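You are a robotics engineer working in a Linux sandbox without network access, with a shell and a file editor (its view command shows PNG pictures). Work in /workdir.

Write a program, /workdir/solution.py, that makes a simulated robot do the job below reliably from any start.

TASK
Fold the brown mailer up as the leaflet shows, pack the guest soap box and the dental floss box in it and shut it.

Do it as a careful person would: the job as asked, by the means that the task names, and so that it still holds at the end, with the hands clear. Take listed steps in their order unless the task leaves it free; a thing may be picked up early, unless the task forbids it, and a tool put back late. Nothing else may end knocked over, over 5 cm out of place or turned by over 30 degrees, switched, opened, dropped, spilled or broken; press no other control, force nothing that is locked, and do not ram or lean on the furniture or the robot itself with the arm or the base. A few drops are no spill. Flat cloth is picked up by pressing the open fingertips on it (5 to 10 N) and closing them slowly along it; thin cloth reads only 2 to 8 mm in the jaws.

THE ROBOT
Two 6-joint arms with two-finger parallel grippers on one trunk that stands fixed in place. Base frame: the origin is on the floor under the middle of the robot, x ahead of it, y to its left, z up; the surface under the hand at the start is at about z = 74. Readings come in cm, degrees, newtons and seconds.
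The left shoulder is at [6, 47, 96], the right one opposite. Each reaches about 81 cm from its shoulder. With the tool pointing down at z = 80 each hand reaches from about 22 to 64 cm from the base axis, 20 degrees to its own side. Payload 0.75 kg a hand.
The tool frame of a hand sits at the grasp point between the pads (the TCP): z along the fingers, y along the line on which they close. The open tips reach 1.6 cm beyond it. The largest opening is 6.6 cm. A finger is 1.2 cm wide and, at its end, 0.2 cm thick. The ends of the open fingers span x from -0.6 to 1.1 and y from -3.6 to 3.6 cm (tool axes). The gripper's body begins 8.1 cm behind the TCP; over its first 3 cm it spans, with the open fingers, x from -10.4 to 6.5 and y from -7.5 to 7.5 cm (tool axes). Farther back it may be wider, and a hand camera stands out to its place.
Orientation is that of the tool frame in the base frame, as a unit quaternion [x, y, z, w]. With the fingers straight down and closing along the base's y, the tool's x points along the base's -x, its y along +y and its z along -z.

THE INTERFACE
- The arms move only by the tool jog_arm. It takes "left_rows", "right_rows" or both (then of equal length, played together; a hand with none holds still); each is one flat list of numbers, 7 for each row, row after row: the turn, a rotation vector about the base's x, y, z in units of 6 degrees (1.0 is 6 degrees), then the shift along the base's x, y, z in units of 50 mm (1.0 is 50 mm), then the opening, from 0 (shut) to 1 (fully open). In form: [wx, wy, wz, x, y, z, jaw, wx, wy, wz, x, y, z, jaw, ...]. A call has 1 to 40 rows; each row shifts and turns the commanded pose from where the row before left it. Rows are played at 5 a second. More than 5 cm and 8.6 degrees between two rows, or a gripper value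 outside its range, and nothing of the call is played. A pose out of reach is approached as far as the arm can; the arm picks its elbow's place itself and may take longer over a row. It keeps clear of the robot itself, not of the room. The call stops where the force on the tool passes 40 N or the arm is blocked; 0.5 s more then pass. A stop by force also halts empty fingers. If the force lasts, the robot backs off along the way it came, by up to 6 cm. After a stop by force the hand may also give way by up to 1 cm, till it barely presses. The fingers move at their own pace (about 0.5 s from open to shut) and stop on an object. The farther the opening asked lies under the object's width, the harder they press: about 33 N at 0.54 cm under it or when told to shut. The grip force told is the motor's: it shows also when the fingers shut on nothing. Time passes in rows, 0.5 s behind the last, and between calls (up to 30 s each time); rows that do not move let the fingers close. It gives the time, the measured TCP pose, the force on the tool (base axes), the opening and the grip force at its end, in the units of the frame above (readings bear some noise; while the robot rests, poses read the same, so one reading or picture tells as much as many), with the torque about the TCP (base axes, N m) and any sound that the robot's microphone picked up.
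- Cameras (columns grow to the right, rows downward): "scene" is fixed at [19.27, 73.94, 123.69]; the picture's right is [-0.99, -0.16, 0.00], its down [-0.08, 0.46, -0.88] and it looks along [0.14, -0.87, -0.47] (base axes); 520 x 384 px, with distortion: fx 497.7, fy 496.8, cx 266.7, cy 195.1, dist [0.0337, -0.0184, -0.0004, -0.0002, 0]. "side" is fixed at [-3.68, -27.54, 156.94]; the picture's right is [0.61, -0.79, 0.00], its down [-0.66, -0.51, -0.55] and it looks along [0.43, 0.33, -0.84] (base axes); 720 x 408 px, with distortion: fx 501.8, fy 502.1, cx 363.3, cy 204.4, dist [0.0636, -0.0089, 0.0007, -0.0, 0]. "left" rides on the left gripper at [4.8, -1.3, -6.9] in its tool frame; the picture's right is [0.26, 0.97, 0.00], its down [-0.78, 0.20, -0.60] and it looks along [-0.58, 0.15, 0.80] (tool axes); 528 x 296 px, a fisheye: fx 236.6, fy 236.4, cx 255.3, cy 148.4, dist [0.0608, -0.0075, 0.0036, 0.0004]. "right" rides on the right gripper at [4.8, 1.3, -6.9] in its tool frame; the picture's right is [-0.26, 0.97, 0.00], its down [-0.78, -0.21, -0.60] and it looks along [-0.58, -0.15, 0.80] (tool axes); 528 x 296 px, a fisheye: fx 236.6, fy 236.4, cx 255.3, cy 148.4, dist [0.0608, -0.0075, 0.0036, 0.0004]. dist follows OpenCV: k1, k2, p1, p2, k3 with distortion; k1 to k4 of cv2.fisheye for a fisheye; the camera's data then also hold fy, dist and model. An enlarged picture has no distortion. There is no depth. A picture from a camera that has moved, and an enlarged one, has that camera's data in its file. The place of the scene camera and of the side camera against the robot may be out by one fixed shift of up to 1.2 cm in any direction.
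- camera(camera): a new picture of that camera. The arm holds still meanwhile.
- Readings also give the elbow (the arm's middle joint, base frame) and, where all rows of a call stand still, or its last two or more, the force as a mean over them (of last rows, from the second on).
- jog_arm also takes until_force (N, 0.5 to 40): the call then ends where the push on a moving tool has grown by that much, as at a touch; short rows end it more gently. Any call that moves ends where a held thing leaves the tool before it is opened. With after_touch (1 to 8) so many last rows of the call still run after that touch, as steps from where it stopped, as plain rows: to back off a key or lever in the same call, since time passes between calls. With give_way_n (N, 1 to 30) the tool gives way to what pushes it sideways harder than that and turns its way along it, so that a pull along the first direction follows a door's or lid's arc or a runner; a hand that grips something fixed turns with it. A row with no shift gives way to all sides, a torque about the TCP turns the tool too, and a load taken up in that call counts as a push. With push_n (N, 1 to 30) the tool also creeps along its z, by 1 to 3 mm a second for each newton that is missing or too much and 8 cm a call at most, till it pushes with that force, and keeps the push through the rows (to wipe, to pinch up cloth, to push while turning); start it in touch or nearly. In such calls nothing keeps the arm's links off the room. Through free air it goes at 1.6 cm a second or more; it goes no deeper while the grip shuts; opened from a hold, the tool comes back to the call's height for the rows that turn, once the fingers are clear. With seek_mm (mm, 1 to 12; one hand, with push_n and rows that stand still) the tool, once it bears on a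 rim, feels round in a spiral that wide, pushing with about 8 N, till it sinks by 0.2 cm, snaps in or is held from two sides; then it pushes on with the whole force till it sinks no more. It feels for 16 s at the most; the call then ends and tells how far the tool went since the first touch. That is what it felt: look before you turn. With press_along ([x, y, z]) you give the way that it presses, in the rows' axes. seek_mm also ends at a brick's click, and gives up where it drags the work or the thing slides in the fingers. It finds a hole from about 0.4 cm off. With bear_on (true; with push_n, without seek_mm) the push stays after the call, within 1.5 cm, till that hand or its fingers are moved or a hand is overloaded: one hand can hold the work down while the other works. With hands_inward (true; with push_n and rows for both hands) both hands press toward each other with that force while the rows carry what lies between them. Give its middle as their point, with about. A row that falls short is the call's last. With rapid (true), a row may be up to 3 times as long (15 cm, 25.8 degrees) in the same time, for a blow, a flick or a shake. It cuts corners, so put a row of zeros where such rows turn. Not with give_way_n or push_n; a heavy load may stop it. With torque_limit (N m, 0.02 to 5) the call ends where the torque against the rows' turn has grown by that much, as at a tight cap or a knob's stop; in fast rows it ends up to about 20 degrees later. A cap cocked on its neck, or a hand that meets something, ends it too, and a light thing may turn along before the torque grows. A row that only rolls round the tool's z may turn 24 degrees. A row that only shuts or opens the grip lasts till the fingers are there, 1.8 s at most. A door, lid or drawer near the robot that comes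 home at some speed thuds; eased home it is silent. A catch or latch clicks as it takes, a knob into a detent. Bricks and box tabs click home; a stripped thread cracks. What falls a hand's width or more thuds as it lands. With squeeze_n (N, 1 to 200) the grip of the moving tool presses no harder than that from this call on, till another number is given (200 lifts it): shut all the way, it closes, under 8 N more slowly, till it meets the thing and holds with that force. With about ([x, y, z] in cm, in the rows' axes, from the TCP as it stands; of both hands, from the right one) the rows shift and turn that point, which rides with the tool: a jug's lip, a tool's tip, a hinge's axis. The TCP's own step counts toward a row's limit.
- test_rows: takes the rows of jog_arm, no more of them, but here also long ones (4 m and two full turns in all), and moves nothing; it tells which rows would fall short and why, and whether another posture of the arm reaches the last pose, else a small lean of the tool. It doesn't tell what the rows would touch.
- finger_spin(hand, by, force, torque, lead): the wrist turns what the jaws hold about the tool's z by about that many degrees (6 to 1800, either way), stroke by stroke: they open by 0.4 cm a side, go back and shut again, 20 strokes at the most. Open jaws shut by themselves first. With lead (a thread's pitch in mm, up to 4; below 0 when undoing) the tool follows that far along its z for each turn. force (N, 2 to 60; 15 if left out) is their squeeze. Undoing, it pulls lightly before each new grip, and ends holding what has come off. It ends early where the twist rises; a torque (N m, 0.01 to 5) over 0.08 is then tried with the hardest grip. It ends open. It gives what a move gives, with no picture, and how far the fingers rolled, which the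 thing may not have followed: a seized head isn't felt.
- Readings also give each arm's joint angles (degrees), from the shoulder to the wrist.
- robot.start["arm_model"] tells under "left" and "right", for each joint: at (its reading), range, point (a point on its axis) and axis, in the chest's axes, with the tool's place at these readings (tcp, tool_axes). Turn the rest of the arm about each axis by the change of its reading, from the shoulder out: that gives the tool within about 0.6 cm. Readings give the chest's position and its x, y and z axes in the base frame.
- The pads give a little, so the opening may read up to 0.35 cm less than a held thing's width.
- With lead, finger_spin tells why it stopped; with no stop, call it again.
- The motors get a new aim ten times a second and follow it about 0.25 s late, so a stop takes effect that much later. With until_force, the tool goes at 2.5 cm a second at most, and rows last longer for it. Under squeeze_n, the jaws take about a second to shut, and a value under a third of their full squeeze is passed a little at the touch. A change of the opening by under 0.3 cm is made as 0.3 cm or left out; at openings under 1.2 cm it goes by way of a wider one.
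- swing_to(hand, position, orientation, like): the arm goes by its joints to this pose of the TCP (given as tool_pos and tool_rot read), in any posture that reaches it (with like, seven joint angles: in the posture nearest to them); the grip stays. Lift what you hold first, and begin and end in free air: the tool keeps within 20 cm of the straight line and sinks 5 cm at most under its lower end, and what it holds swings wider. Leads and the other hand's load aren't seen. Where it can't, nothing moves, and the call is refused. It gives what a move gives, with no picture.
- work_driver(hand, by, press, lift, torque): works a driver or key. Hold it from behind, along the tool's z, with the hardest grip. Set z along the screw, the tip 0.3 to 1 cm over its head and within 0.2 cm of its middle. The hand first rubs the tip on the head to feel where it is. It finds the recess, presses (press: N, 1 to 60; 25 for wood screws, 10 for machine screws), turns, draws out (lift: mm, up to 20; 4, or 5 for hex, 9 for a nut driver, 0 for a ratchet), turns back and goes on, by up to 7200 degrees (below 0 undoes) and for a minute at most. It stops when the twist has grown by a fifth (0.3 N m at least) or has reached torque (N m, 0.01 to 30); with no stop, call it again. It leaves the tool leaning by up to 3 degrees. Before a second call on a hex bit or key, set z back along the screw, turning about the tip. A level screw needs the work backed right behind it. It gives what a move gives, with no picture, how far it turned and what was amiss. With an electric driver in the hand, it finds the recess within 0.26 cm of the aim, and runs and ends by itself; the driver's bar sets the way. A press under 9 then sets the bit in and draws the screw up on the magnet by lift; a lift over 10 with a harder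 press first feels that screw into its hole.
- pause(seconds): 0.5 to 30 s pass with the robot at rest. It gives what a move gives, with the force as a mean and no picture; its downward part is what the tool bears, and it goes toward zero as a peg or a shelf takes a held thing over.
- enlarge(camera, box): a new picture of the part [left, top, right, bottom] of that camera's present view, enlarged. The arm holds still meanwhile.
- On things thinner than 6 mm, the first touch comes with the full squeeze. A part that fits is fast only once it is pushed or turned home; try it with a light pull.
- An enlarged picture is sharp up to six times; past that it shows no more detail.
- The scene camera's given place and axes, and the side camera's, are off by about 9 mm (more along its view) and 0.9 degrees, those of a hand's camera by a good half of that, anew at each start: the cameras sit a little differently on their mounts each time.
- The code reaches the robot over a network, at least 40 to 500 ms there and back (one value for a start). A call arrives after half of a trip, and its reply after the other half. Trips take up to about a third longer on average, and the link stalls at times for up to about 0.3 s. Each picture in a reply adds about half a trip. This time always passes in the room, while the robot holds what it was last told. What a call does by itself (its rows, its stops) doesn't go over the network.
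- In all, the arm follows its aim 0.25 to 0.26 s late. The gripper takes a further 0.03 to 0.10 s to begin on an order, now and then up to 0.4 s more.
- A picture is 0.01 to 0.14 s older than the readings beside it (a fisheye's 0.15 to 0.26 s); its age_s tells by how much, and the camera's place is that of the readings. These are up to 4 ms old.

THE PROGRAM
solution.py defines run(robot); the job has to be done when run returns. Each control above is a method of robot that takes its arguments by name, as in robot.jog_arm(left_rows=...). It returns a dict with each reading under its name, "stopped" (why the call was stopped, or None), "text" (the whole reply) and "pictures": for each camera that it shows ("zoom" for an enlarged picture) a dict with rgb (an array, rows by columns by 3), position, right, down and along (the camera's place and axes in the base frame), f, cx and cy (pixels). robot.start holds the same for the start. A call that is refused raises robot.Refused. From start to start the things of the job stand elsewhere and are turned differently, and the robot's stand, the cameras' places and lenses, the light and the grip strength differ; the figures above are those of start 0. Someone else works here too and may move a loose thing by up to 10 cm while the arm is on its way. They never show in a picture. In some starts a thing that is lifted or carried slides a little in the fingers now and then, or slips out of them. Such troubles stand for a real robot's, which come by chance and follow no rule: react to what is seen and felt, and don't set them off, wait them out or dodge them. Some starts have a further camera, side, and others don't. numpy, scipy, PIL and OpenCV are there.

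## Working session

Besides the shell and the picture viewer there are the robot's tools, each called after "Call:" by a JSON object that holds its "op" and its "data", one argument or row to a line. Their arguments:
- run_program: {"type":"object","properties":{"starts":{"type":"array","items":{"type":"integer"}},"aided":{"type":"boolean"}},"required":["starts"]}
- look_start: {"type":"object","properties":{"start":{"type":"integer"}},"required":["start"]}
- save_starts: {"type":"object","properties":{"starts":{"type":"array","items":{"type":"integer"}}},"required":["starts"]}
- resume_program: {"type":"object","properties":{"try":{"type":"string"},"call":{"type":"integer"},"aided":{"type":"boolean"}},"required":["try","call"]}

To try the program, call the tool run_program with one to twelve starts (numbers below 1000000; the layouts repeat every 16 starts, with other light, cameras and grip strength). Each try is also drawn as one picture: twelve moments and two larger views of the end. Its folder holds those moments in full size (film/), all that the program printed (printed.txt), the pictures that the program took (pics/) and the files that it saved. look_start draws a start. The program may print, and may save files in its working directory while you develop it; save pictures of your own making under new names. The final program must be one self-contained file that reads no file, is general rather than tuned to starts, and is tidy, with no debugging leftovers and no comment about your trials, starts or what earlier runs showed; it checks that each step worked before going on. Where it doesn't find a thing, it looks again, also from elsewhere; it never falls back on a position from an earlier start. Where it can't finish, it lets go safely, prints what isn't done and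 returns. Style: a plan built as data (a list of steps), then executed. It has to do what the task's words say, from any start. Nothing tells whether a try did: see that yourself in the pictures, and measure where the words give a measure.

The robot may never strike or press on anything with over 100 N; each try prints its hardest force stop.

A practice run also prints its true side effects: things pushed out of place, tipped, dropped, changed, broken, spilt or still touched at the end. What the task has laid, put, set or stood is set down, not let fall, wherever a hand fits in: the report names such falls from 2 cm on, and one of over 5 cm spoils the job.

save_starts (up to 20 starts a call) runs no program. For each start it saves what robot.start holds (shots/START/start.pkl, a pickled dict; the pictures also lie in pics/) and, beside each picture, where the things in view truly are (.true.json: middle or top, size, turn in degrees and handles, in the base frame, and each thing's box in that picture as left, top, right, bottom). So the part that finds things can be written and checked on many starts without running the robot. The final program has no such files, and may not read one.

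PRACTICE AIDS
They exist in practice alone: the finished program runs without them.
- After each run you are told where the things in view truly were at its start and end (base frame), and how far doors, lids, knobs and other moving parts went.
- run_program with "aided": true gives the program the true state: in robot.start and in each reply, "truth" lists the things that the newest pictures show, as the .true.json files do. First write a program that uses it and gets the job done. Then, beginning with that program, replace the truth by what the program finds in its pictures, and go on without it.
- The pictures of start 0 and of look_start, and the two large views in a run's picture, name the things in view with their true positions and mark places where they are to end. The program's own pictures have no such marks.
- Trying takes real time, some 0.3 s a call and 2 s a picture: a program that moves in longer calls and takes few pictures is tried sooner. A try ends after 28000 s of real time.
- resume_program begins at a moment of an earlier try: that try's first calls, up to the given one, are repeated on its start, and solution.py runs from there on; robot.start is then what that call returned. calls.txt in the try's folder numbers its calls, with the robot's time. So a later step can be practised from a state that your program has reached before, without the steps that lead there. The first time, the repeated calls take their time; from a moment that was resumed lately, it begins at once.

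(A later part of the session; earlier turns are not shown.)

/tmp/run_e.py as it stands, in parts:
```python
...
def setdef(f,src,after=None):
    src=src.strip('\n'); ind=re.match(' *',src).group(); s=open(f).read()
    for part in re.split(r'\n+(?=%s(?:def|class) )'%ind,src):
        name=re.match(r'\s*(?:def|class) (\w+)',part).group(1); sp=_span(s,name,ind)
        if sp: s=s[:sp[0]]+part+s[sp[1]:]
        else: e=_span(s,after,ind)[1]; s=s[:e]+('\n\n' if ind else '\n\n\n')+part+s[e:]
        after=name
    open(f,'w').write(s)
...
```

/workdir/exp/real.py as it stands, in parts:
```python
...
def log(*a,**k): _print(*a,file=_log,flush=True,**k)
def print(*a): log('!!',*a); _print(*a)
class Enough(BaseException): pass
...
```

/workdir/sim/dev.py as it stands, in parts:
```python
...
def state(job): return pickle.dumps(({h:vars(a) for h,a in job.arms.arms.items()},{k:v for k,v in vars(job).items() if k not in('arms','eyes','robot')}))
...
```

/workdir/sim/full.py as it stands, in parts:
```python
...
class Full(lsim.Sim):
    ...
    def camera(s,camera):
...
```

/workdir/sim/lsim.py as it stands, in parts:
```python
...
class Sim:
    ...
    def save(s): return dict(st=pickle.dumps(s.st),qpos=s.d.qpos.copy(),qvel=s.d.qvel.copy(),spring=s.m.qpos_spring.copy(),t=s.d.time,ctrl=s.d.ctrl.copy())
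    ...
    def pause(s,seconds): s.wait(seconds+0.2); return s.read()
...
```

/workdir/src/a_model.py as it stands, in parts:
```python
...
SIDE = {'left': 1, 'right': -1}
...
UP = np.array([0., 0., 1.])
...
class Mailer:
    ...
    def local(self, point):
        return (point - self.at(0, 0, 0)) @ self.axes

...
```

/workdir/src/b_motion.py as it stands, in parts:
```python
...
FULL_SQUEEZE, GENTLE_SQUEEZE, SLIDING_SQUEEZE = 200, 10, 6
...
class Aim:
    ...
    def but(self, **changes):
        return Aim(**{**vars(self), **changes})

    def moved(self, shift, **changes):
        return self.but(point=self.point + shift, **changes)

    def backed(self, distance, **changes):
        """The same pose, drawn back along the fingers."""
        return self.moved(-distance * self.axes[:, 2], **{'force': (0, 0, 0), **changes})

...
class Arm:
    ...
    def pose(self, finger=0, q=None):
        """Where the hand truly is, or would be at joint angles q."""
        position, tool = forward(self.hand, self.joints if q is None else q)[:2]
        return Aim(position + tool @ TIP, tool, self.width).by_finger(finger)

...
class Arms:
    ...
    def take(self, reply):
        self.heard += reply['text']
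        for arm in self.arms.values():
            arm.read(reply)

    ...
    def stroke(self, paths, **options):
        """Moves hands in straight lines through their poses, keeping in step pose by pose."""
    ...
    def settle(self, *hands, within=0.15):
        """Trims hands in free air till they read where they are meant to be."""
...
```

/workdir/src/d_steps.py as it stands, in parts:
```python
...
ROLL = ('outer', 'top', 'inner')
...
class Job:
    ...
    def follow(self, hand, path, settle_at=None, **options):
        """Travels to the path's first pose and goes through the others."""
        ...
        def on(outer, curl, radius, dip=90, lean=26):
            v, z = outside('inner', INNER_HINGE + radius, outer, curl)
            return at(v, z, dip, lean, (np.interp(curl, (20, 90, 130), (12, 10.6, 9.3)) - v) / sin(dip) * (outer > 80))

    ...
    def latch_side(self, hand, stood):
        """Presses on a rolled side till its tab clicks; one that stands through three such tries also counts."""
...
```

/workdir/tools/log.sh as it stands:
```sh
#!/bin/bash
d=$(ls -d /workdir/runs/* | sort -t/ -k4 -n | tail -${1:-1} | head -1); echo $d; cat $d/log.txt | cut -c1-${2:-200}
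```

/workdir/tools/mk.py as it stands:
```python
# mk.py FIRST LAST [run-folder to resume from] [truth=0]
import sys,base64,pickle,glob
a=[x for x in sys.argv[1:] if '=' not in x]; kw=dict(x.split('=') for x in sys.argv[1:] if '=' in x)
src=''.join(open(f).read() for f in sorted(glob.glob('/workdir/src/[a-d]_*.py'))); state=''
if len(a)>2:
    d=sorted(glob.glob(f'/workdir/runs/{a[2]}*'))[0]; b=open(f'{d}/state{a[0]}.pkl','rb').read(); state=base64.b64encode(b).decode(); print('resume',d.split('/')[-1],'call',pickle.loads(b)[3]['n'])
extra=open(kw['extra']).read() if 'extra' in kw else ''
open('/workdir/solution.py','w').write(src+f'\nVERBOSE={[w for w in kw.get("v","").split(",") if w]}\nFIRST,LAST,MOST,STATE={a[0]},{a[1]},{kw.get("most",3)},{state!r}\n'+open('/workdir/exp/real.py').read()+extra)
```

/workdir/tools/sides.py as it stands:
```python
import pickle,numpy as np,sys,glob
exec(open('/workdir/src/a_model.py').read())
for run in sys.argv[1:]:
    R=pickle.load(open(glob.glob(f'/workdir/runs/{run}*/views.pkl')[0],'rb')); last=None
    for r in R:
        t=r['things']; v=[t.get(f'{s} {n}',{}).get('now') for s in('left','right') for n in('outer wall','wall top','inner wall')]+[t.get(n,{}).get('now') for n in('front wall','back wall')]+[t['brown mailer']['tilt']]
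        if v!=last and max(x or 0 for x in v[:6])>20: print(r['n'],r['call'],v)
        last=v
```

```bash
cd /workdir && cat exp/real.py; sed -n 286,312p src/d_steps.py; tools/log.sh 1 220 | grep -v " aim \| err M"
```

```text
# ======== practice harness
import pickle,base64,time,traceback
from scipy.optimize import least_squares
np.set_printoptions(precision=2,suppress=True,linewidth=200)
_log=open('log.txt','w')
def ab(n): return ''.join(w[0] for w in n.split()) if ' ' in n else n
def short(t,ref=None,lim=2.5): return 'M %.1f %.1f %.1f | '%tuple(t[:3])+' '.join('%s=%.0f'%(ab(n),a) for i,(n,a) in enumerate(zip(CREASES,t[3:])) if abs(a-(0 if ref is None else ref[3+i]))>lim)
NAMES={'back wall':'back','front wall':'front','lid':'lid','tuck flap':'tuck',**{f'{s} {a}':f'{s} {b}' for s in SIDE for a,b in(('outer wall','outer'),('wall top','top'),('inner wall','inner'),('back ear','back ear'),('front ear','front ear'),('lid wing','wing'))}}
CENTRE={n:(lambda m:(m['m10']/m['m00'],m['m01']/m['m00']))(cv2.moments(p['outline'].astype(np.float32))) for n,p in PANELS.items()}
class Spy:
    def __init__(s,robot): s.robot=robot; s.n=0; s.start=robot.start; s.Refused=robot.Refused; s.true=Mailer(0,0,0); s.things={}; s.scene=robot.start.get('pictures',{}).get('scene'); s.t=0; s.fresh=set(); s.note(robot.start); s.shown=s.true.state*0
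    def note(s,r):
        t=r.get('truth') or []; s.t=r.get('clock',s.t)
        seen={}
        for x in (t['things'] if isinstance(t,dict) else t):
            n=x['name'].replace('brown mailer ',''); s.things[n]=x
            if n=='brown mailer': s.true.state[:3]=(*x['centre'][:2],wrap(x['yaw']+90))
            if n in NAMES and 'now' in x: s.true[NAMES[n]]=x['now']; s.fresh.add(NAMES[n]); seen[NAMES[n]]=x['centre']
        lost=[c for c in CREASES if c not in seen and any(carried_by(c,n) for n in seen)]
        if lost and r.get('pictures'):
            was=np.array([s.true[c] for c in lost])
            def res(a):
                for c,v in zip(lost,a): s.true[c]=v
                return np.concatenate([s.true.point(n,*CENTRE[n])-c for n,c in seen.items()]+[(a-was)*0.004])
            if np.abs(res(was)).max()>0.35: res(least_squares(res,was).x)
    def __getattr__(s,name):
        def f(**k):
            r=getattr(s.robot,name)(**k); s.n+=1; s.note(r)
            if r.get('stopped'): log('   STOP call',s.n,r['stopped'])
            if name not in('camera','enlarge'):
                for l in r['text'].split('\n'):
                    if l and not re.match(r'(left|right)(_tool|_wrist|_grip|_joint|_elbow|_mean| joints)|chest|clock|stop',l): log('   TXT call',s.n,l[:200])
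            return r
        return f
    def zoom(s,P,half):
        p=s.scene; H,W=p['rgb'].shape[:2]; u,v=View(p).project(P); k=half*p['f']/np.linalg.norm(P-p['position'])
        a=min(k*W/H,W/2); k=a*H/W; u=np.clip(u,a,W-a); v=np.clip(v,k,H-k)
        return s.enlarge(camera='scene',box=[int(u-a),int(v-k),int(u+a),int(v+k)])
    def peek(s,tag,wide=True,views=(),guess=None):
        if not s.things: return
        if wide: s.fresh=set(); s.zoom(s.true.at(0,0,7),14)
        if 'left front ear' not in s.fresh and 40<s.true['front'] and s.true['left inner']<60: s.zoom(s.true.point('left front ear',-9,9),1.5)
        if not {'lid','tuck','left wing'}<=s.fresh and s.true['back']>40: s.zoom(s.true.point('lid',20,7),2.5)
        if s.true['left inner']>60 and s.true['right inner']>60:
            for n in('tuck','left wing','right wing','lid'):
                if n not in s.fresh: s.zoom((guess or s.true).point(n,*CENTRE[n]),1.5)
                for v in views:
                    a,b=v.project((guess or s.true).point(n,*CENTRE[n]))
                    if n not in s.fresh and 16<a<510 and 10<b<285: s.enlarge(camera=v.hand,box=[int(a-15),int(b-9),int(a+15),int(b+9)])
        m=s.things['brown mailer']
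        log('  ',tag,'c%d'%s.n,short(s.true.state,s.shown,LIM),'tilt %s'%m['tilt'] if m['tilt'] else ''); s.shown=np.where(np.abs(s.true.state-s.shown)>LIM,s.true.state,s.shown)
LIM=0.7 if 'fine' in VERBOSE else 2.5
_run=run; _Job=Job; _print=print
def log(*a,**k): _print(*a,file=_log,flush=True,**k)
def print(*a): log('!!',*a); _print(*a)
class Enough(BaseException): pass
def run(robot):
    spy=Spy(robot); job=Job(spy); eyes=job.eyes; record=[]; step=[0,FIRST]; PLAN=make_plan(); tried=Counter()
    if STATE:
        A,J,E,S=pickle.loads(base64.b64decode(STATE))
        for h in SIDE: vars(job.arms[h]).update(A[h]); job.arms[h].read(robot.start); job.arms[h].aim=Aim(**A[h]['aim'])
        vars(job).update(J); job.secured.update(dict.fromkeys(vars(job).pop('clicked',()),1)); vars(eyes).update(E); vars(spy).update(S); job.goods={n:Good(n,*g) for n,g in J.get('goods',{}).items()}
        job.mailer=Mailer(0,0,0); job.mailer.state=job._m; spy.true.state=spy._t; spy.scene['rgb']=np.zeros(spy._shape,np.uint8); spy.camera(camera='scene')
    else:
        for h in SIDE: job.arms.anchor(h)
    def keep(kind,views,**k): record.append(dict(kind=kind,step=step[0],n=step[1],call=spy.n,views=[(v.picture,v.hand,v.reading) for v in views],true=spy.true.state.copy(),things=dict(spy.things),cal=eyes.calibration.copy(),**k))
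    track0,cal0,wait0,spot0,view0,att0=eyes.track,eyes.calibrate,job.arms.wait,eyes.spot,eyes.view,job.attempt
    shown=[job.mailer.state*0]; lastv=[0]
    def view(h): lastv[0]=view0(h); return lastv[0]
    def track(views,guess,*a,**k):
        m,sh=track0(views,guess,*a,**k); keep('track',views,guess=guess.state.copy(),args=(a,k),got=m.state.copy(),fresh=set(spy.fresh))
        err=(m.state-spy.true.state)*np.r_[1,1,1,[c in spy.fresh for c in CREASES]]; spy.fresh=set()
        if sh<0.5 or spy.things and np.any(np.abs(err)>doubts(.5,2,6)): log('      err',short(err,lim=6),'share %.2f'%sh)
        return m,sh
    def spot(hand,name,near=None):
        g=spot0(hand,name,near); keep('spot',[lastv[0]],name=name,near=near); t=spy.things.get(name)
        if not g: log('      spot none',name,near)
        elif t and ('spot' in VERBOSE or np.abs(g.place[:2]-t['centre'][:2]).max()>.7 or abs(wrap(g.heading-t['yaw'],180))>5): log('      spot',g.place[:2].round(1),'err',(g.place[:2]-t['centre'][:2]).round(1),round(wrap(g.heading-t['yaw'],180)))
        return g
    def calibrate(views,guess,*a,**k):
        out=cal0(views,guess,*a,**k); keep('cal',views,guess=guess.state.copy()); log('   cal',out[0].state[:3],'err',out[0].state[:3]-spy.true.state[:3],'share %.2f'%out[1]); return out
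    stroke0=job.arms.stroke
    def stroke(paths,**k):
        stroke0(paths,**k)
        if any(w in PLAN[step[0]].words for w in VERBOSE):
            for h in paths: a=job.arms[h]; log('     ',h[0],'aim',job.mailer.local(a.aim.point),'d',job.mailer.local(a.pose(a.aim.finger).point)-job.mailer.local(a.aim.point),'F',a.force.round(),a.width)
    job.arms.stroke=stroke
    def wait(t):
        wait0(t)
        if t>=1 and any(w in PLAN[step[0]].words for w in VERBOSE): spy.peek('wait')
        spy.fresh=set()
    def attempt(st):
        i=step[0]=[p.words for p in PLAN].index(st.words); tried[i]+=1
        if i>LAST or tried[i]>MOST: raise Enough()
        att0(st); step[1]+=1; m=job.mailer.state
        log('#%d [%d] %s t%.0f c%d'%(step[1],i,st.words.replace('the ',''),spy.t,spy.n),short(m,shown[0],3.5),*[g.place[:2].round(1) for n,g in job.goods.items() if n in st.words],'' if st.done[0](job,*st.done[1:]) else 'UNDONE'); shown[0]=np.where(np.abs(m-shown[0])>3.5,m,shown[0])
        pickle.dump(({h:vars(a)|{'aim':vars(a.aim)} for h,a in job.arms.arms.items()},{k:v for k,v in vars(job).items() if k not in('arms','eyes','mailer','robot','attempt')}|{'_m':job.mailer.state,'goods':{n:(g.place,g.heading) for n,g in job.goods.items()}},dict(calibration=eyes.calibration),dict(n=spy.n,scene={**spy.scene,'rgb':None},_shape=spy.scene['rgb'].shape,_t=spy.true.state)),open('state%d.pkl'%step[1],'wb'))
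    eyes.track,eyes.calibrate,job.arms.wait,eyes.spot,eyes.view,job.attempt=track,calibrate,wait,spot,view,attempt
    try:
        log('LEFT',[s.words for s in work(job,PLAN)][:2]); job.let_go()
    except Enough: pass
    except Exception: log(*[l for l in traceback.format_exc().split('\n') if '^^' not in l and '~~' not in l][-6:],sep='\n')
    pickle.dump(record,open('views.pkl','wb'))

def slow_follow(self, hand, path, settle_at=None, **options):
    self.travel({hand: path})
    if settle_at is not None:
        if settle_at: self.arms.stroke({hand: path[1:settle_at + 1]})
        self.arms.settle(hand)
    rest = path[(settle_at or 0) + 1:]
    if len(rest)<5: return self.arms.stroke({hand: rest}, **options) if rest else None
    for a in rest:
        self.arms.stroke({hand: [a]}, **options); self.arms.robot.peek('x')
        if 'cam' in VERBOSE: self.arms.robot.camera(camera=hand)
if 'slow' in VERBOSE: Job.follow=slow_follow
                good = self.eyes.spot(hand, name, guess)
                if good:
                    self.goods[name] = good
                    return good
            self.stand_by(hand)
        raise Failed(f'the {name} is not to be seen')

    def slide_good(self, good, goal):
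        """Draws a good along with the fingertips on its top."""
        hand = self.nearer_hand(good.place)
        leaning = self.is_by_the_lid(good.place) and good.place[0] > 35
        start, end = (Aim(place + (good.size[2] + 0.1) * UP, self.mailer.axes @ PACKING if leaning else self.over(hand, place),
                          1.5, force=-4 * UP, rows=3) for place in (good.place, goal))
        self.follow(hand, [start.backed(0).moved(lift * UP) for lift in (7, 0.8)]
                    + [start, end.but(force=end.force + 2 * unit(goal - good.place)), end]
                    + [end.backed(0).moved(lift * UP, pace=3, rows=2) for lift in (0.8, 7)], 1)
        good.place = goal

    def set_aside(self, name):
        """Slides a good to the nearest place that is out of the hands' way and easy to pick it from."""
        self.let_go()
        good = self.find(name)
        if not self.is_aside(name):
            hand, y = self.nearer_hand(good.place), GRID[..., 1]
            aside = np.min([SIDE[hand] * (y - place[1]) for place in self.places.values()], 0)
            lacking = np.max([ELBOW_ROOM + 3 - aside, 5.5 - self.room, 35 - GRID[..., 0], 0 * y,
                              np.linalg.norm((GRID - shoulder(hand))[..., :2], axis=2) - 52], 0)
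/workdir/runs/067_start3
pinch tip [-0.3  -7.85  1.71] F [7. 8. 1.] w 0.86 gf 24.9 90.0 69.9 110.2 [42.9 -2.5  2. ]
dip93 tip [-0.23 -7.84  1.69] F [-10. -15.  22.] w 0.86 gf 13.6 90.2 70.4 109.7 [43.  -2.5  2. ]
dip96 tip [-0.16 -7.83  1.63] F [ -6. -11.  20.] w 0.92 gf 12.4 90.3 71.9 108.2 [43.  -2.5  2. ]
dip99 tip [-0.1  -7.83  1.58] F [ -6. -12.  18.] w 1.06 gf 13.8 90.4 75.0 105.2 [43.  -2.4  2. ]
dip102 tip [-0.02 -7.81  1.51] F [ -7. -13.  18.] w 1.29 gf 13.0 90.4 77.7 102.7 [43.  -2.4  3. ]
   TXT call 441 heard: click
dip105 tip [ 0.03 -7.77  1.43] F [ -9. -14.  19.] w 1.58 gf 13.6 90.4 80.0 100.3 [43.1 -2.4  3. ]
open tip [-0.26 -7.79  0.8 ] F [10. 10. -6.] w 3.04 gf 1.2 89.6 79.6 99.6 [42.7 -2.8  0. ]
```

```bash
cd /workdir && for r in runs/06[0-4]* runs/059*; do echo $r; grep -n -B1 -A1 "click" $r/log.txt | grep -v " aim " | cut -c1-170; done; cat tools/margins.py | head -60
```

```text
runs/060_start6
34:   TXT call 573 heard: click
--
88:   TXT call 694 heard: click
runs/061_start1
runs/062_start1
runs/063_start1
runs/064_start0
24-#23 [20] raise left side t659 c363 M 40.6 0.0 -1.0 | front=86 lo=43 
25:   TXT call 374 heard: click
26-      err M -0.4 -0.3 -0.4 | lfe=-9 share 0.71
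--
30-#25 [22] raise right side t736 c398 M 40.5 -0.0 -0.4 | front=90 ro=44 
31:   TXT call 409 heard: click
32-#26 [23] roll right side in t772 c414 M 40.6 0.0 -0.3 | lbe=89 lfe=89 ro=89 rt=89 ri=89 
runs/064_start3
60-#24 [20] raise left side t698 c369 M 43.4 -3.0 -0.5 | front=86 lbe=80 lo=42 lt=4 li=8 
61:   TXT call 379 heard: click
62-      err M 0.6 -0.5 -0.8 | lfe=-10 lt=8 li=-7 share 0.67
runs/059_start6
import sys
sys.path.insert(0,'/workdir/sim')
A=sys.argv[1:]; sys.argv=['x']
exec(open('/workdir/sim/dev.py').read().split("if __name__")[0])
# dry run of each step's strokes: joint margins, reach, singularity
class Dry:
    Refused=Refused
    def __init__(s,sim): s.r=sim.read(); s.start=s.r
    def __getattr__(s,n): return lambda **k:s.r
sim=Sim(-1,0,0)
def check(i,init,pos):
    job=Job(Dry(sim)); job.mailer=Mailer(*pos); job.places={'blank':vec(*pos[:2],0),'box':vec(41 if pos[0]<37 else pos[0],pos[1],0)}
    for n,v in init.items():
        for nn in([n] if n in AB else ['l'+n,'r'+n]): job.mailer[AB[nn]]=v
    job.secured=Counter({h:1 for h in SIDE if job.mailer[h+' outer']>80})
    job.look=lambda *a:job.stand_by(*[h for h in SIDE if h not in job.holds]); job.arms.settle=lambda *a,**k:0; job.arms.take=lambda r:0
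    job.stand_by(*SIDE); W={}
    def play(tracks,**k):
        for h,t in tracks.items():
            for q,o,f in t:
                for j in range(6): m=min(q[j]-JOINT_LOW[j],JOINT_HIGH[j]-q[j]); W[h[0]+'q%d'%(j+1)]=min(W.get(h[0]+'q%d'%(j+1),99),m)
                W[h[0]+'sing']=min(W.get(h[0]+'sing',99),abs(q[4])-9); W[h[0]+'jump']=min(W.get(h[0]+'jump',99),40-np.abs(q-job.arms[h].wanted).max())
                W[h[0]+'reach']=min(W.get(h[0]+'reach',99),3*(LONGEST_REACH-np.linalg.norm(forward(h,q)[3][3]-shoulder(h)))); job.arms[h].wanted=q
    job.arms.play=play; st=PLAN[i]; st.act[0](job,*st.act[1:]); return {k:round(v) for k,v in W.items() if v<(1 if 'sing' in k else 3)}
T=dict(back=86,front=86,be=90,fe=90,o=90,t=90,i=90)
cases=[(4,{}),(5,{}),(6,dict(be=16)),(7,dict(back=30,be=22)),(8,dict(back=79,be=-10)),(9,dict(back=85)),(10,dict(back=85)),(11,dict(back=85,fe=16)),(12,dict(back=85,front=30,fe=22))]+[(i,dict(back=85,front=85,be=-10,fe=-10)) for i in range(14,20)]+[(20,dict(back=85,front=85)),(21,dict(back=85,front=85,lo=43)),(21,dict(back=85,front=85,lo=50,lt=55,li=50)),(22,dict(back=85,front=85)),(23,dict(back=85,front=85,ro=43)),(26,T),(27,dict(T,tuck=62,lid=6)),(27,dict(T,tuck=50,lid=45,w=92)),(28,dict(T,tuck=86,lid=6)),(29,dict(T,tuck=86,w=45,lid=6)),(30,dict(T,tuck=86,w=92,lid=3)),(31,dict(T,tuck=86,w=92,lid=37))]
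cases=[c for c in cases if c[0]<26]+[(26,T),(27,T|dict(tuck=58)),(28,T|dict(tuck=58,w=46)),(31,T|dict(tuck=58,w=95)),(32,T|dict(tuck=58,w=95,lid=33)),(32,T|dict(tuck=58,w=95,lid=50)),(33,T|dict(tuck=95,w=95,lid=75))]
for i,init in cases:
    if A and str(i) not in A: continue
    x=33 if i<8 else 41; out=[]
    for d in[(0,0,0),(2,2,4),(2,-2,-4),(-2,2,-4),(-2,-2,4),(2,2,-4),(2,-2,4)]:
        w=check(i,init,(x+d[0],d[1],d[2]))
        if w: out.append('%d,%d,%d:'%d+','.join('%s=%d'%kv for kv in w.items()))
    if out: print(i,PLAN[i].words,*out)
```

```bash
cd /workdir && sed -n 366,380p runs/064_start0/calls.txt | cut -c1-160; echo; sed -n 403,412p runs/064_start0/calls.txt | cut -c1-160;  echo; sed -n 374,383p runs/064_start3/calls.txt | cut -c1-160
```

```text
366 666.8 s jog_arm
367 675.5 s jog_arm
368 677.1 s jog_arm
369 680.1 s jog_arm
370 683.8 s jog_arm
371 685.2 s jog_arm
372 686.1 s jog_arm
373 686.9 s jog_arm
374 689.4 s jog_arm
375 690.9 s jog_arm
376 694.0 s jog_arm
377 695.1 s pause
378 695.3 s camera
379 695.5 s camera
380 698.6 s jog_arm

403 753.8 s jog_arm
404 756.9 s jog_arm
405 760.5 s jog_arm
406 762.4 s jog_arm
407 763.3 s jog_arm
408 764.1 s jog_arm
409 766.6 s jog_arm
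410 767.6 s jog_arm
411 771.3 s jog_arm
412 772.5 s pause

374 719.7 s jog_arm
375 723.3 s jog_arm
376 725.4 s jog_arm
377 726.3 s jog_arm
378 727.3 s jog_arm
379 729.8 s jog_arm
380 730.9 s jog_arm
381 734.0 s jog_arm
382 735.1 s pause
383 735.3 s camera
```

```bash
cd /workdir && tools/e <<'EOF'
sub(D,'''        if outer <= 84:
            self.secured[hand], self.arms.heard = 0, ''
        self.follow(hand, path + [on(90, 165, 5.3), pinch, pinch], 1)
        self.arms[hand].squeeze = SLIDING_SQUEEZE
        self.arms.stroke({hand: [pinch, pinch.but(force=-14 * UP, rows=7)]})
        self.arms[hand].squeeze = FULL_SQUEEZE
        free = pinch.but(opening=2.4, rows=3)
        self.arms.stroke({hand: [free.but(opening=0.8, force=-6 * UP), free, free.backed(7)]})
        self.mailer = self.mailer.but(dict.fromkeys(names, 90))
        self.latch_side(hand, outer > 84)
''','''        self.arms.heard = ''
        self.follow(hand, path + [on(90, 165, 5.3), pinch, pinch], 1)
        self.mailer = self.mailer.but(dict.fromkeys(names, 90))
        self.latch_side(hand)
''')
setdef(D,'''    def latch_side(self, hand):
        """Tilts the pinching hand, which draws the inner wall down, then presses on top, till the tab clicks."""
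        at, arm = partial(self.over_side, hand), self.arms[hand]
        height = self.mailer.local(arm.pose().point)[2]
        arm.squeeze = LEVER_SQUEEZE
        self.arms.stroke({hand: [at(8, height, dip, force=-5 * UP, rows=2) for dip in range(90, 111, 4)]})
        arm.squeeze = FULL_SQUEEZE
        self.arms.stroke({hand: [at(7.5, height, 100, opening=2.6, rows=4), at(7.3, height, opening=2.4).backed(6.5)]})
        if 'click' not in self.arms.heard:
            over = at(8.25, 7.3, opening=0.35, finger=0, rows=3)
            self.arms.stroke({hand: [over]})
            self.arms.settle(hand)
            press = over.moved(-1.2 * UP, force=-15 * UP, rows=2)
            self.arms.stroke({hand: [press, press.but(rows=4), over]})
        self.secured[hand] = 'click' in self.arms.heard
        self.arms.stroke({hand: [at(12, 11, 80, pace=3)]})
''')
sub(B,'FULL_SQUEEZE, GENTLE_SQUEEZE, SLIDING_SQUEEZE = 200, 10, 6','FULL_SQUEEZE, LEVER_SQUEEZE, GENTLE_SQUEEZE = 200, 12, 10')
EOF
export OMP_NUM_THREADS=1; python3 tools/margins.py 21 23
```

```text
21 roll the left side in 2,-2,-4:lreach=0 -2,-2,4:lreach=2 2,-2,4:lreach=0
21 roll the left side in 2,-2,-4:lreach=0 -2,-2,4:lreach=2 2,-2,4:lreach=0
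```

```bash
cd /workdir && tools/e <<'EOF'
sub(D,'''        self.arms.heard = ''
        self.follow(hand, path + [on(90, 165''','''        if outer <= 84:
            self.secured[hand], self.arms.heard = False, ''
        self.follow(hand, path + [on(90, 165''')
EOF
export OMP_NUM_THREADS=1; python3 tools/mk.py 26 23 064_start3 v=roll
```

```text
resume 064_start3 call 404
```

Call:
{"op": "resume_program", "data": {
  "try": "064_start3",
  "call": 404,
  "aided": true
}}

```text
start 3: the program ran to its end; ended at 846 s after 30 calls; force stops 0; side effects: order box front is still touched; picture: runs/068_start3/film.png
truly, at the start (base frame, cm): brown mailer middle [43.6, 0.8, 74.1], turned -157.0 degrees; guest soap box middle [67.2, 34.4, 74.9], turned 73.0 degrees; brown mailer inside top [43.8, 0.5, 74.3], turned -157.0 degrees; dental floss box middle [26.8, -20.0, 74.8], turned -71.0 degrees; brown mailer right back ear middle [36.8, -10.6, 74.1], turned to 0.0 degrees (shut 90.0, open 0.0); brown mailer right wall top middle [29.8, -5.0, 74.1], turned to -0.0 degrees (shut 90.0, open 0.0); brown mailer right outer wall middle [32.8, -3.7, 74.1], turned to -0.0 degrees (shut 90.0, open 0.0); brown mailer right inner wall middle [26.9, -6.2, 74.1], turned to -0.0 degrees (shut 90.0, open 0.0); brown mailer right lid wing middle [40.8, -17.7, 74.1], turned to 0.0 degrees (shut 90.0, open 0.0); brown mailer back wall middle [46.8, -6.6, 74.1], turned to -0.0 degrees (shut 90.0, open 0.0); brown mailer right front ear middle [30.7, 3.9, 74.1], turned to -0.0 degrees (shut 90.0, open 0.0); brown mailer lid middle [49.8, -13.9, 74.1], turned to -0.0 degrees (shut 90.0, open 0.0); brown mailer front wall middle [40.5, 8.2, 74.1], turned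 to 0.0 degrees (shut 90.0, open 0.0); brown mailer left front ear middle [50.4, 12.3, 74.1], turned to -0.0 degrees (shut 90.0, open 0.0); brown mailer tuck flap middle [52.8, -20.8, 74.1], turned to -0.0 degrees (shut 90.0, open 0.0); brown mailer left back ear middle [56.6, -2.3, 74.1], turned to 0.0 degrees (shut 90.0, open 0.0)
truly, at the end (base frame, cm): brown mailer middle [42.7, -2.8, 74.2], turned -90.0 degrees; guest soap box middle [56.0, 31.7, 74.9], turned 68.0 degrees; brown mailer inside top [43.1, -2.8, 74.3], turned -90.0 degrees; dental floss box middle [34.9, -36.5, 74.8], turned -103.0 degrees; brown mailer front wall middle [37.5, -2.8, 77.0], turned to 89.6 degrees (shut 90.0, open 0.0); brown mailer left front ear middle [39.7, 5.7, 76.9], turned to 89.4 degrees (shut 90.0, open 0.0); brown mailer left inner wall middle [42.6, 5.3, 77.2], turned to 97.3 degrees (shut 90.0, open 0.0); brown mailer left wall top middle [42.6, 5.7, 80.0], turned to 81.9 degrees (shut 90.0, open 0.0); brown mailer left outer wall middle [42.6, 6.1, 77.1], turned to 89.6 degrees (shut 90.0, open 0.0); brown mailer left back ear middle [45.6, 5.7, 76.9], turned to 89.4 degrees (shut 90.0, open 0.0); brown mailer back wall middle [47.9, -2.8, 77.1], turned to 89.3 degrees (shut 90.0, open 0.0); brown mailer right front ear middle [39.8, -11.3, 76.9], turned to 89.4 degrees (shut 90.0, open 0.0); brown mailer lid middle [48.0, -2.8, 84.9], turned to -1.0 degrees (shut 90.0, open 0.0); brown mailer right inner wall middle [42.7, -10.9, 77.1], turned to 85.9 degrees (shut 90.0, open 0.0); brown mailer right wall top middle [42.7, -11.3, 79.9], turned to 93.4 degrees (shut 90.0, open 0.0); brown mailer left lid wing middle [48.0, 7.0, 85.0], turned to 0.6 degrees (shut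 90.0, open 0.0)
truly, parts that move: brown mailer right back ear turns from 90 (shut) to 0 (open) degrees: 0 at the start, -33.1 to 146 on the way, 89.4 at the end; brown mailer right wall top turns from 90 (shut) to 0 (open) degrees: -0 at the start, -0 to 93.4 on the way, 93.4 at the end; brown mailer right outer wall turns from 90 (shut) to 0 (open) degrees: -0 at the start, -0 to 90.4 on the way, 89.5 at the end; brown mailer right inner wall turns from 90 (shut) to 0 (open) degrees: -0 at the start, -0 to 110.4 on the way, 85.9 at the end; brown mailer right lid wing turns from 90 (shut) to 0 (open) degrees: 0 at the start, 0 to 0.1 on the way, 0.1 at the end; brown mailer back wall turns from 90 (shut) to 0 (open) degrees: -0 at the start, -0 to 89.3 on the way, 89.3 at the end; brown mailer right front ear turns from 90 (shut) to 0 (open) degrees: -0 at the start, -36.1 to 148.2 on the way, 89.4 at the end; brown mailer lid turns from 90 (shut) to 0 (open) degrees: -0 at the start, -1.2 to 0.5 on the way, -1 at the end
```

```bash
cd /workdir && tools/log.sh 1 200; python3 tools/sides.py $(ls runs | tail -1)
```

```text
/workdir/runs/068_start3
      r aim [ -0.8  -18.64   3.85] d [-0.18 -0.28  0.16] F [-5. -2.  4.] 0.0
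      r aim [ -0.8  -18.64   3.85] d [ 0.02 -0.09  0.04] F [-5. -3.  3.] 0.0
      r aim [-0.8 -8.5  0.9] d [0.22 0.19 0.91] F [2. 4. 4.] 0.86
      r aim [-0.8  -8.    1.81] d [0.66 0.29 0.22] F [ -6. -12.  16.] 1.88
      r aim [-3.65 -7.3   7.65] d [-0.17 -0.1  -0.24] F [ 5.  7. -4.] 2.34
      r aim [-0.8  -8.25  7.3 ] d [-0.28  0.02 -0.03] F [-3. -5.  1.] 0.36
      r aim [-0.8  -8.25  7.3 ] d [-0.1   0.11 -0.  ] F [-6. -7.  2.] 0.36
      r aim [-0.8  -8.25  7.3 ] d [-0.15  0.04 -0.17] F [-0.  0. -5.] 0.36
      r aim [ -0.8 -12.   11. ] d [ 0.03 -0.19 -0.03] F [ 6.  8. -3.] 0.0
      err M 0.9 -0.5 -1.7 | lbe=-11 lfe=-10 lt=8 li=-7 rfe=-8 rt=20 ri=-18 share 0.52
#27 [23] roll right side in t813 c420 M 43.6 -3.2 -0.7 | front=87 back=89 lbe=78 lfe=79 lo=88 lt=90 li=90 rbe=83 rfe=82 ro=93 rt=90 ri=90 UNDONE
      r aim [-0.8 -4.5  7. ] d [-0.11 -0.5   0.18] F [2. 2. 2.] 5.48
      r aim [-0.8 -4.5  7. ] d [-0.09 -0.23 -0.16] F [-4. -8.  2.] 5.48
      r aim [-0.8 -4.5  7. ] d [-0.04 -0.09 -0.03] F [-4. -8.  1.] 5.48
      r aim [-0.8 -8.5  0.9] d [0.55 0.14 0.8 ] F [5. 4. 2.] 0.86
      r aim [-0.8 -8.   1.7] d [ 0.71  0.08 -0.02] F [ -4. -11.  12.] 1.95
      r aim [-3.65 -7.3   7.54] d [-0.09 -0.01 -0.26] F [ 6.  9. -3.] 2.57
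      r aim [-0.8  -8.25  7.3 ] d [-0.13 -0.03 -0.01] F [-4. -4.  1.] 0.26
   TXT call 429 heard: click
      r aim [-0.8  -8.25  7.3 ] d [-0.04 -0.08 -0.19] F [ 1. -1. -6.] 0.26
      r aim [ -0.8 -12.   11. ] d [-0.22  0.2  -0.23] F [ 6.  8. -4.] 0.0
      err M 0.9 -0.2 -1.1 | lt=7 li=-8 share 0.61
#28 [23] roll right side in t845 c434 M 43.6 -3.0 -1.1 | lbe=89 lfe=89 rbe=89 rfe=89 ro=89 
26 420 [89.6, 81.9, 97.3, 89.8, 69.8, 108.0, 89.9, 88.7, 0]
27 434 [89.6, 81.9, 97.3, 89.5, 93.4, 85.9, 89.6, 89.3, 0]
```

```bash
cd /workdir && cat > exp/x_drag.py <<'EOF'

def _latch(self,hand):
    at=partial(self.over_side,hand); A=self.arms; a=A[hand]; spy=A.robot
    def rep(tag):
        r=spy.pause(seconds=0.5); spy.camera(camera=hand); t=spy.true
        log(tag,'tip',self.mailer.local(a.pose(-SIDE[hand]).point),'F',a.force.round(),'w',a.width,'gf',r[hand+'_gripper_force'],*[round(t[hand+' '+n],1) for n in ROLL],t.state[:3],spy.things['brown mailer']['tilt']); spy.fresh=set()
    try:
        rep('pinch'); h=self.mailer.local(a.pose().point)[2]
        a.squeeze=22
        for dip in(90,95,100,105,110):
            A.stroke({hand:[at(8.0,h,dip,force=-8*UP,rows=3)]}); rep('dip%d'%dip)
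            if 'click' in A.heard: break
        a.squeeze=200
        A.stroke({hand:[at(7.7,h,dip,opening=3,rows=4)]}); rep('open')
    finally: raise Enough()
Job.latch_side=_latch
EOF
export OMP_NUM_THREADS=1; python3 tools/mk.py 26 23 064_start3 extra=exp/x_drag.py
```

```text
resume 064_start3 call 404
```

Call:
{"op": "resume_program", "data": {
  "try": "064_start3",
  "call": 404,
  "aided": true
}}

```text
start 3: the program ran to its end; ended at 814 s after 26 calls; force stops 0; side effects: order box front is still touched; picture: runs/069_start3/film.png
truly, at the start (base frame, cm): brown mailer middle [43.6, 0.8, 74.1], turned -157.0 degrees; guest soap box middle [67.2, 34.4, 74.9], turned 73.0 degrees; brown mailer inside top [43.8, 0.5, 74.3], turned -157.0 degrees; dental floss box middle [26.8, -20.0, 74.8], turned -71.0 degrees; brown mailer right back ear middle [36.8, -10.6, 74.1], turned to 0.0 degrees (shut 90.0, open 0.0); brown mailer right wall top middle [29.8, -5.0, 74.1], turned to -0.0 degrees (shut 90.0, open 0.0); brown mailer right outer wall middle [32.8, -3.7, 74.1], turned to -0.0 degrees (shut 90.0, open 0.0); brown mailer right inner wall middle [26.9, -6.2, 74.1], turned to -0.0 degrees (shut 90.0, open 0.0); brown mailer right lid wing middle [40.8, -17.7, 74.1], turned to 0.0 degrees (shut 90.0, open 0.0); brown mailer back wall middle [46.8, -6.6, 74.1], turned to -0.0 degrees (shut 90.0, open 0.0); brown mailer right front ear middle [30.7, 3.9, 74.1], turned to -0.0 degrees (shut 90.0, open 0.0); brown mailer lid middle [49.8, -13.9, 74.1], turned to -0.0 degrees (shut 90.0, open 0.0); brown mailer front wall middle [40.5, 8.2, 74.1], turned to 0.0 degrees (shut 90.0, open 0.0); brown mailer left front ear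 middle [50.4, 12.3, 74.1], turned to -0.0 degrees (shut 90.0, open 0.0); brown mailer tuck flap middle [52.8, -20.8, 74.1], turned to -0.0 degrees (shut 90.0, open 0.0); brown mailer left back ear middle [56.6, -2.3, 74.1], turned to 0.0 degrees (shut 90.0, open 0.0)
truly, at the end (base frame, cm): brown mailer middle [42.6, -2.9, 74.2], turned -91.0 degrees; guest soap box middle [56.0, 31.7, 74.9], turned 68.0 degrees; brown mailer inside top [43.0, -2.9, 74.3], turned -91.0 degrees; dental floss box middle [34.9, -36.5, 74.8], turned -103.0 degrees; brown mailer right outer wall middle [42.5, -11.8, 77.1], turned to 89.6 degrees (shut 90.0, open 0.0); brown mailer right inner wall middle [42.5, -11.1, 77.3], turned to 101.3 degrees (shut 90.0, open 0.0); brown mailer right wall top middle [42.5, -11.4, 80.0], turned to 77.8 degrees (shut 90.0, open 0.0); brown mailer right front ear middle [39.5, -11.4, 77.0], turned to 89.4 degrees (shut 90.0, open 0.0); brown mailer right back ear middle [45.5, -11.5, 77.0], turned to 89.4 degrees (shut 90.0, open 0.0); brown mailer front wall middle [37.4, -2.8, 77.0], turned to 87.9 degrees (shut 90.0, open 0.0); brown mailer left front ear middle [39.7, 5.6, 77.0], turned to 89.4 degrees (shut 90.0, open 0.0); brown mailer left inner wall middle [42.7, 5.2, 77.2], turned to 97.3 degrees (shut 90.0, open 0.0); brown mailer left wall top middle [42.7, 5.6, 80.0], turned to 81.9 degrees (shut 90.0, open 0.0); brown mailer left outer wall middle [42.7, 5.9, 77.1], turned to 89.6 degrees (shut 90.0, open 0.0); brown mailer right lid wing middle [47.9, -12.8, 85.0], turned to 0.1 degrees (shut 90.0, open 0.0); brown mailer left back ear middle [45.7, 5.6, 77.0], turned to 89.4 degrees (shut 90.0, open 0.0)
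truly, parts that move: brown mailer right back ear turns from 90 (shut) to 0 (open) degrees: 0 at the start, 0 to 90 on the way, 89.4 at the end; brown mailer right wall top turns from 90 (shut) to 0 (open) degrees: -0 at the start, -0 to 77.8 on the way, 77.8 at the end; brown mailer right outer wall turns from 90 (shut) to 0 (open) degrees: -0 at the start, -0 to 90.5 on the way, 89.6 at the end; brown mailer right inner wall turns from 90 (shut) to 0 (open) degrees: -0 at the start, -0 to 108.6 on the way, 101.3 at the end; brown mailer right lid wing turns from 90 (shut) to 0 (open) degrees: 0 at the start, 0 to 0.1 on the way, 0.1 at the end; brown mailer back wall turns from 90 (shut) to 0 (open) degrees: -0 at the start, -0 to 88.7 on the way, 88.7 at the end; brown mailer right front ear turns from 90 (shut) to 0 (open) degrees: -0 at the start, -0 to 90 on the way, 89.4 at the end; brown mailer lid turns from 90 (shut) to 0 (open) degrees: -0 at the start, -0.5 to -0 on the way, -0.5 at the end
```

```bash
cd /workdir && tools/log.sh 1 200
```

```text
/workdir/runs/069_start3
pinch tip [-0.59 -7.9   1.79] F [5. 8. 1.] w 0.86 gf 24.4 89.9 71.8 108.3 [42.9 -2.6  2. ] 0
dip90 tip [-0.97 -8.08  1.78] F [-2. -6. -1.] w 0.82 gf 24.7 89.9 72.7 107.5 [42.7 -2.7  0. ] 0
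dip95 tip [-0.81 -8.01  1.85] F [ -9. -13.  17.] w 0.86 gf 24.7 90.3 73.6 106.6 [42.8 -2.6  1. ] 2
dip100 tip [-0.5  -7.87  1.98] F [ -8. -16.  16.] w 1.02 gf 24.7 90.4 73.7 106.6 [43.  -2.5  2. ] 3
dip105 tip [-0.32 -7.78  2.01] F [ -5. -13.  16.] w 1.45 gf 24.8 90.5 74.5 105.7 [43.1 -2.4  3. ] 4
dip110 tip [-0.3  -7.76  1.98] F [ -6. -14.  18.] w 1.82 gf 25.2 90.5 76.3 104.0 [43.2 -2.4  3. ] 4
open tip [-0.56 -7.94  1.76] F [10.  9. -6.] w 3.04 gf 1.3 89.6 77.8 101.3 [42.6 -2.9 -1. ] 0
```

```bash
cd /workdir && cat > exp/x_drag.py <<'EOF'

def _latch(self,hand):
    at=partial(self.over_side,hand); A=self.arms; a=A[hand]; spy=A.robot
    def rep(tag):
        r=spy.pause(seconds=0.5); spy.camera(camera=hand); t=spy.true; A.take(r)
        log(tag,'tip',self.mailer.local(a.pose(-SIDE[hand]).point),'F',a.force.round(),'w',a.width,'gf',r[hand+'_gripper_force'],*[round(t[hand+' '+n],1) for n in ROLL],t.state[:3],spy.things['brown mailer']['tilt']); spy.fresh=set()
    try:
        rep('pinch'); p=a.aim
        for sq in(12,7,5,3.5,2.5,1.7,1):
            a.squeeze=sq
            A.stroke({hand:[p.but(force=-14*UP,rows=3)]}); rep('sq%.1f'%sq)
        a.squeeze=200
        A.stroke({hand:[p.but(opening=3,rows=4)]}); rep('open')
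    finally: raise Enough()
Job.latch_side=_latch
EOF
export OMP_NUM_THREADS=1; python3 tools/mk.py 26 23 064_start3 extra=exp/x_drag.py
```

```text
resume 064_start3 call 404
```

Call:
{"op": "resume_program", "data": {
  "try": "064_start3",
  "call": 404,
  "aided": true
}}

```text
start 3: the program ran to its end; ended at 819 s after 32 calls; force stops 0; side effects: order box front is still touched; picture: runs/070_start3/film.png
truly, at the start (base frame, cm): brown mailer middle [43.6, 0.8, 74.1], turned -157.0 degrees; guest soap box middle [67.2, 34.4, 74.9], turned 73.0 degrees; brown mailer inside top [43.8, 0.5, 74.3], turned -157.0 degrees; dental floss box middle [26.8, -20.0, 74.8], turned -71.0 degrees; brown mailer right back ear middle [36.8, -10.6, 74.1], turned to 0.0 degrees (shut 90.0, open 0.0); brown mailer right wall top middle [29.8, -5.0, 74.1], turned to -0.0 degrees (shut 90.0, open 0.0); brown mailer right outer wall middle [32.8, -3.7, 74.1], turned to -0.0 degrees (shut 90.0, open 0.0); brown mailer right inner wall middle [26.9, -6.2, 74.1], turned to -0.0 degrees (shut 90.0, open 0.0); brown mailer right lid wing middle [40.8, -17.7, 74.1], turned to 0.0 degrees (shut 90.0, open 0.0); brown mailer back wall middle [46.8, -6.6, 74.1], turned to -0.0 degrees (shut 90.0, open 0.0); brown mailer right front ear middle [30.7, 3.9, 74.1], turned to -0.0 degrees (shut 90.0, open 0.0); brown mailer lid middle [49.8, -13.9, 74.1], turned to -0.0 degrees (shut 90.0, open 0.0); brown mailer front wall middle [40.5, 8.2, 74.1], turned to 0.0 degrees (shut 90.0, open 0.0); brown mailer left front ear middle [50.4, 12.3, 74.1], turned to -0.0 degrees (shut 90.0, open 0.0); brown mailer tuck flap middle [52.8, -20.8, 74.1], turned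 to -0.0 degrees (shut 90.0, open 0.0); brown mailer left back ear middle [56.6, -2.3, 74.1], turned to 0.0 degrees (shut 90.0, open 0.0)
truly, at the end (base frame, cm): brown mailer middle [42.9, -2.6, 74.2], turned -88.0 degrees; guest soap box middle [56.0, 31.7, 74.9], turned 68.0 degrees; brown mailer inside top [43.3, -2.5, 74.3], turned -88.0 degrees; dental floss box middle [34.9, -36.5, 74.8], turned -103.0 degrees; brown mailer right outer wall middle [43.2, -11.4, 77.1], turned to 89.7 degrees (shut 90.0, open 0.0); brown mailer right inner wall middle [43.1, -10.7, 77.3], turned to 105.3 degrees (shut 90.0, open 0.0); brown mailer right front ear middle [40.2, -11.1, 76.9], turned to 89.5 degrees (shut 90.0, open 0.0); brown mailer right wall top middle [43.1, -11.1, 80.1], turned to 73.7 degrees (shut 90.0, open 0.0); brown mailer right back ear middle [46.1, -11.0, 77.0], turned to 89.5 degrees (shut 90.0, open 0.0); brown mailer front wall middle [37.7, -2.7, 77.0], turned to 89.5 degrees (shut 90.0, open 0.0); brown mailer left front ear middle [39.7, 5.9, 76.9], turned to 89.4 degrees (shut 90.0, open 0.0); brown mailer left inner wall middle [42.7, 5.6, 77.2], turned to 97.3 degrees (shut 90.0, open 0.0); brown mailer left wall top middle [42.7, 6.0, 80.0], turned to 81.9 degrees (shut 90.0, open 0.0); brown mailer left outer wall middle [42.6, 6.3, 77.1], turned to 89.6 degrees (shut 90.0, open 0.0); brown mailer left back ear middle [45.6, 6.0, 77.0], turned to 89.4 degrees (shut 90.0, open 0.0); brown mailer right lid wing middle [48.6, -12.2, 85.0], turned to 0.1 degrees (shut 90.0, open 0.0)
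truly, parts that move: brown mailer right back ear turns from 90 (shut) to 0 (open) degrees: 0 at the start, 0 to 89.5 on the way, 89.5 at the end; brown mailer right wall top turns from 90 (shut) to 0 (open) degrees: -0 at the start, -0 to 73.7 on the way, 73.7 at the end; brown mailer right outer wall turns from 90 (shut) to 0 (open) degrees: -0 at the start, -0 to 90 on the way, 89.7 at the end; brown mailer right inner wall turns from 90 (shut) to 0 (open) degrees: -0 at the start, -0 to 109.5 on the way, 105.3 at the end; brown mailer right lid wing turns from 90 (shut) to 0 (open) degrees: 0 at the start, 0 to 0.1 on the way, 0.1 at the end; brown mailer back wall turns from 90 (shut) to 0 (open) degrees: -0 at the start, -0 to 88.5 on the way, 88.5 at the end; brown mailer right front ear turns from 90 (shut) to 0 (open) degrees: -0 at the start, -0 to 89.5 on the way, 89.5 at the end; brown mailer lid turns from 90 (shut) to 0 (open) degrees: -0 at the start, -0.5 to -0 on the way, -0.5 at the end
```

```bash
cd /workdir && tools/log.sh 1 200
```

```text
/workdir/runs/070_start3
pinch tip [-0.64 -7.88  1.82] F [5. 6. 3.] w 0.86 gf 24.9 89.9 70.8 109.3 [42.9 -2.5  2. ] 0
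sq12.0 tip [-0.63 -7.87  1.82] F [ 4.  5. 17.] w 0.89 gf 13.1 89.9 70.7 109.3 [42.9 -2.5  2. ] 0
sq7.0 tip [-0.63 -7.86  1.81] F [ 3.  3. 16.] w 0.92 gf 8.1 89.9 70.9 109.2 [42.9 -2.5  2. ] 0
sq5.0 tip [-0.64 -7.86  1.81] F [ 4.  4. 17.] w 0.92 gf 5.6 89.9 71.0 109.1 [42.9 -2.6  2. ] 0
sq3.5 tip [-0.64 -7.86  1.8 ] F [ 4.  5. 17.] w 0.92 gf 5.4 89.9 71.0 109.1 [42.9 -2.6  2. ] 0
sq2.5 tip [-0.63 -7.87  1.81] F [ 1.  2. 17.] w 0.92 gf 2.2 89.9 71.1 109.0 [42.9 -2.6  2. ] 0
sq1.7 tip [-0.63 -7.86  1.81] F [ 1.  2. 16.] w 0.92 gf 2.6 89.9 71.1 109.0 [42.9 -2.6  2. ] 0
sq1.0 tip [-0.63 -7.86  1.81] F [ 2.  2. 17.] w 0.92 gf 2.6 89.9 71.1 109.0 [42.9 -2.6  2. ] 0
open tip [-0.54 -7.21  1.74] F [ 2. -1.  4.] w 2.94 gf 0.1 89.7 73.7 105.3 [42.9 -2.6  2. ] 0
```

```bash
cd /workdir && sed -n '/^def hand_parts/,/^$/p' src/a_model.py; grep -n "^CARD\|^HALF\|HINGE.*=\|^TIP" src/a_model.py | head; ls runs/070_start3 runs/070_start3/pics runs/070_start3/film | head -60
```

```text
def hand_parts(hand, opening):
    """Convex parts of a hand in its tool frame: two fingers, then the body."""
    w = opening / 2
    finger = np.vstack([corners((-0.2, 0.85), (w, w + 0.17), (1.6,)), corners((-0.9, 1.3), (w,), (-1.0,)),
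                        corners((-2.9, 2.7), (w + 0.5, w + 2.9), (-4.8,)),
                        corners((-2.1, 2.1), (w + 0.5, w + 2.9), (-8.0,))])
    lens = -1.4 * SIDE[hand]
    return [finger, finger * (1, -1, 1),
            corners((-2.3, 1.8), (-7.5, 7.5), (-10.4, -8.05)),
            corners((1.8, 6.6), (lens - 1.2, lens + 1.2), (-9.6, -7.1)),
            corners((-12, -3.8), (-2.2, 2.2), (-13.5, -9.8)),
            corners((-4, 3.1), (-2.4, 2.4), (-17, -8.1))]

80:TIP = vec(0.33, 0, 1.6)
137:CARD = 0.3
138:HALF_DEPTH, HALF_WIDTH = 5.15, 8.82
139:EAR_HINGE, WING_HINGE, INNER_HINGE = 8.49, 7.68, 15.31
140:LID_HINGE, TUCK_HINGE = 10.95, 20.88
runs/070_start3:
calls.txt
film
film.png
log.txt
pics
printed.txt
solution.py
views.pkl

runs/070_start3/film:
00_778s.png
01_778s.png
02_778s.png
03_779s.png
04_779s.png
05_779s.png
06_779s.png
07_779s.png
08_779s.png
09_819s.png
10_819s.png
11_819s.png

runs/070_start3/pics:
457_right.json
457_right.png
458_scene.json
458_scene.png
465_right.json
465_right.png
468_right.json
468_right.png
471_right.json
471_right.png
474_right.json
474_right.png
477_right.json
477_right.png
480_right.json
480_right.png
483_right.json
483_right.png
486_right.json
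486_right.png
489_right.json
489_right.png
```

```bash
cd /workdir && python3 -c "
from PIL import Image
a=Image.open('runs/070_start3/film/11_819s.png').convert('RGB'); b=Image.open('runs/070_start3/pics/486_right.png').convert('RGB'); print(a.size,b.size)
W=max(a.width,b.width); im=Image.new('RGB',(a.width+b.width,max(a.height,b.height))); im.paste(a,(0,0)); im.paste(b,(a.width,0)); im.save('view/a.png')"
```

```text
(640, 400) (528, 296)
```

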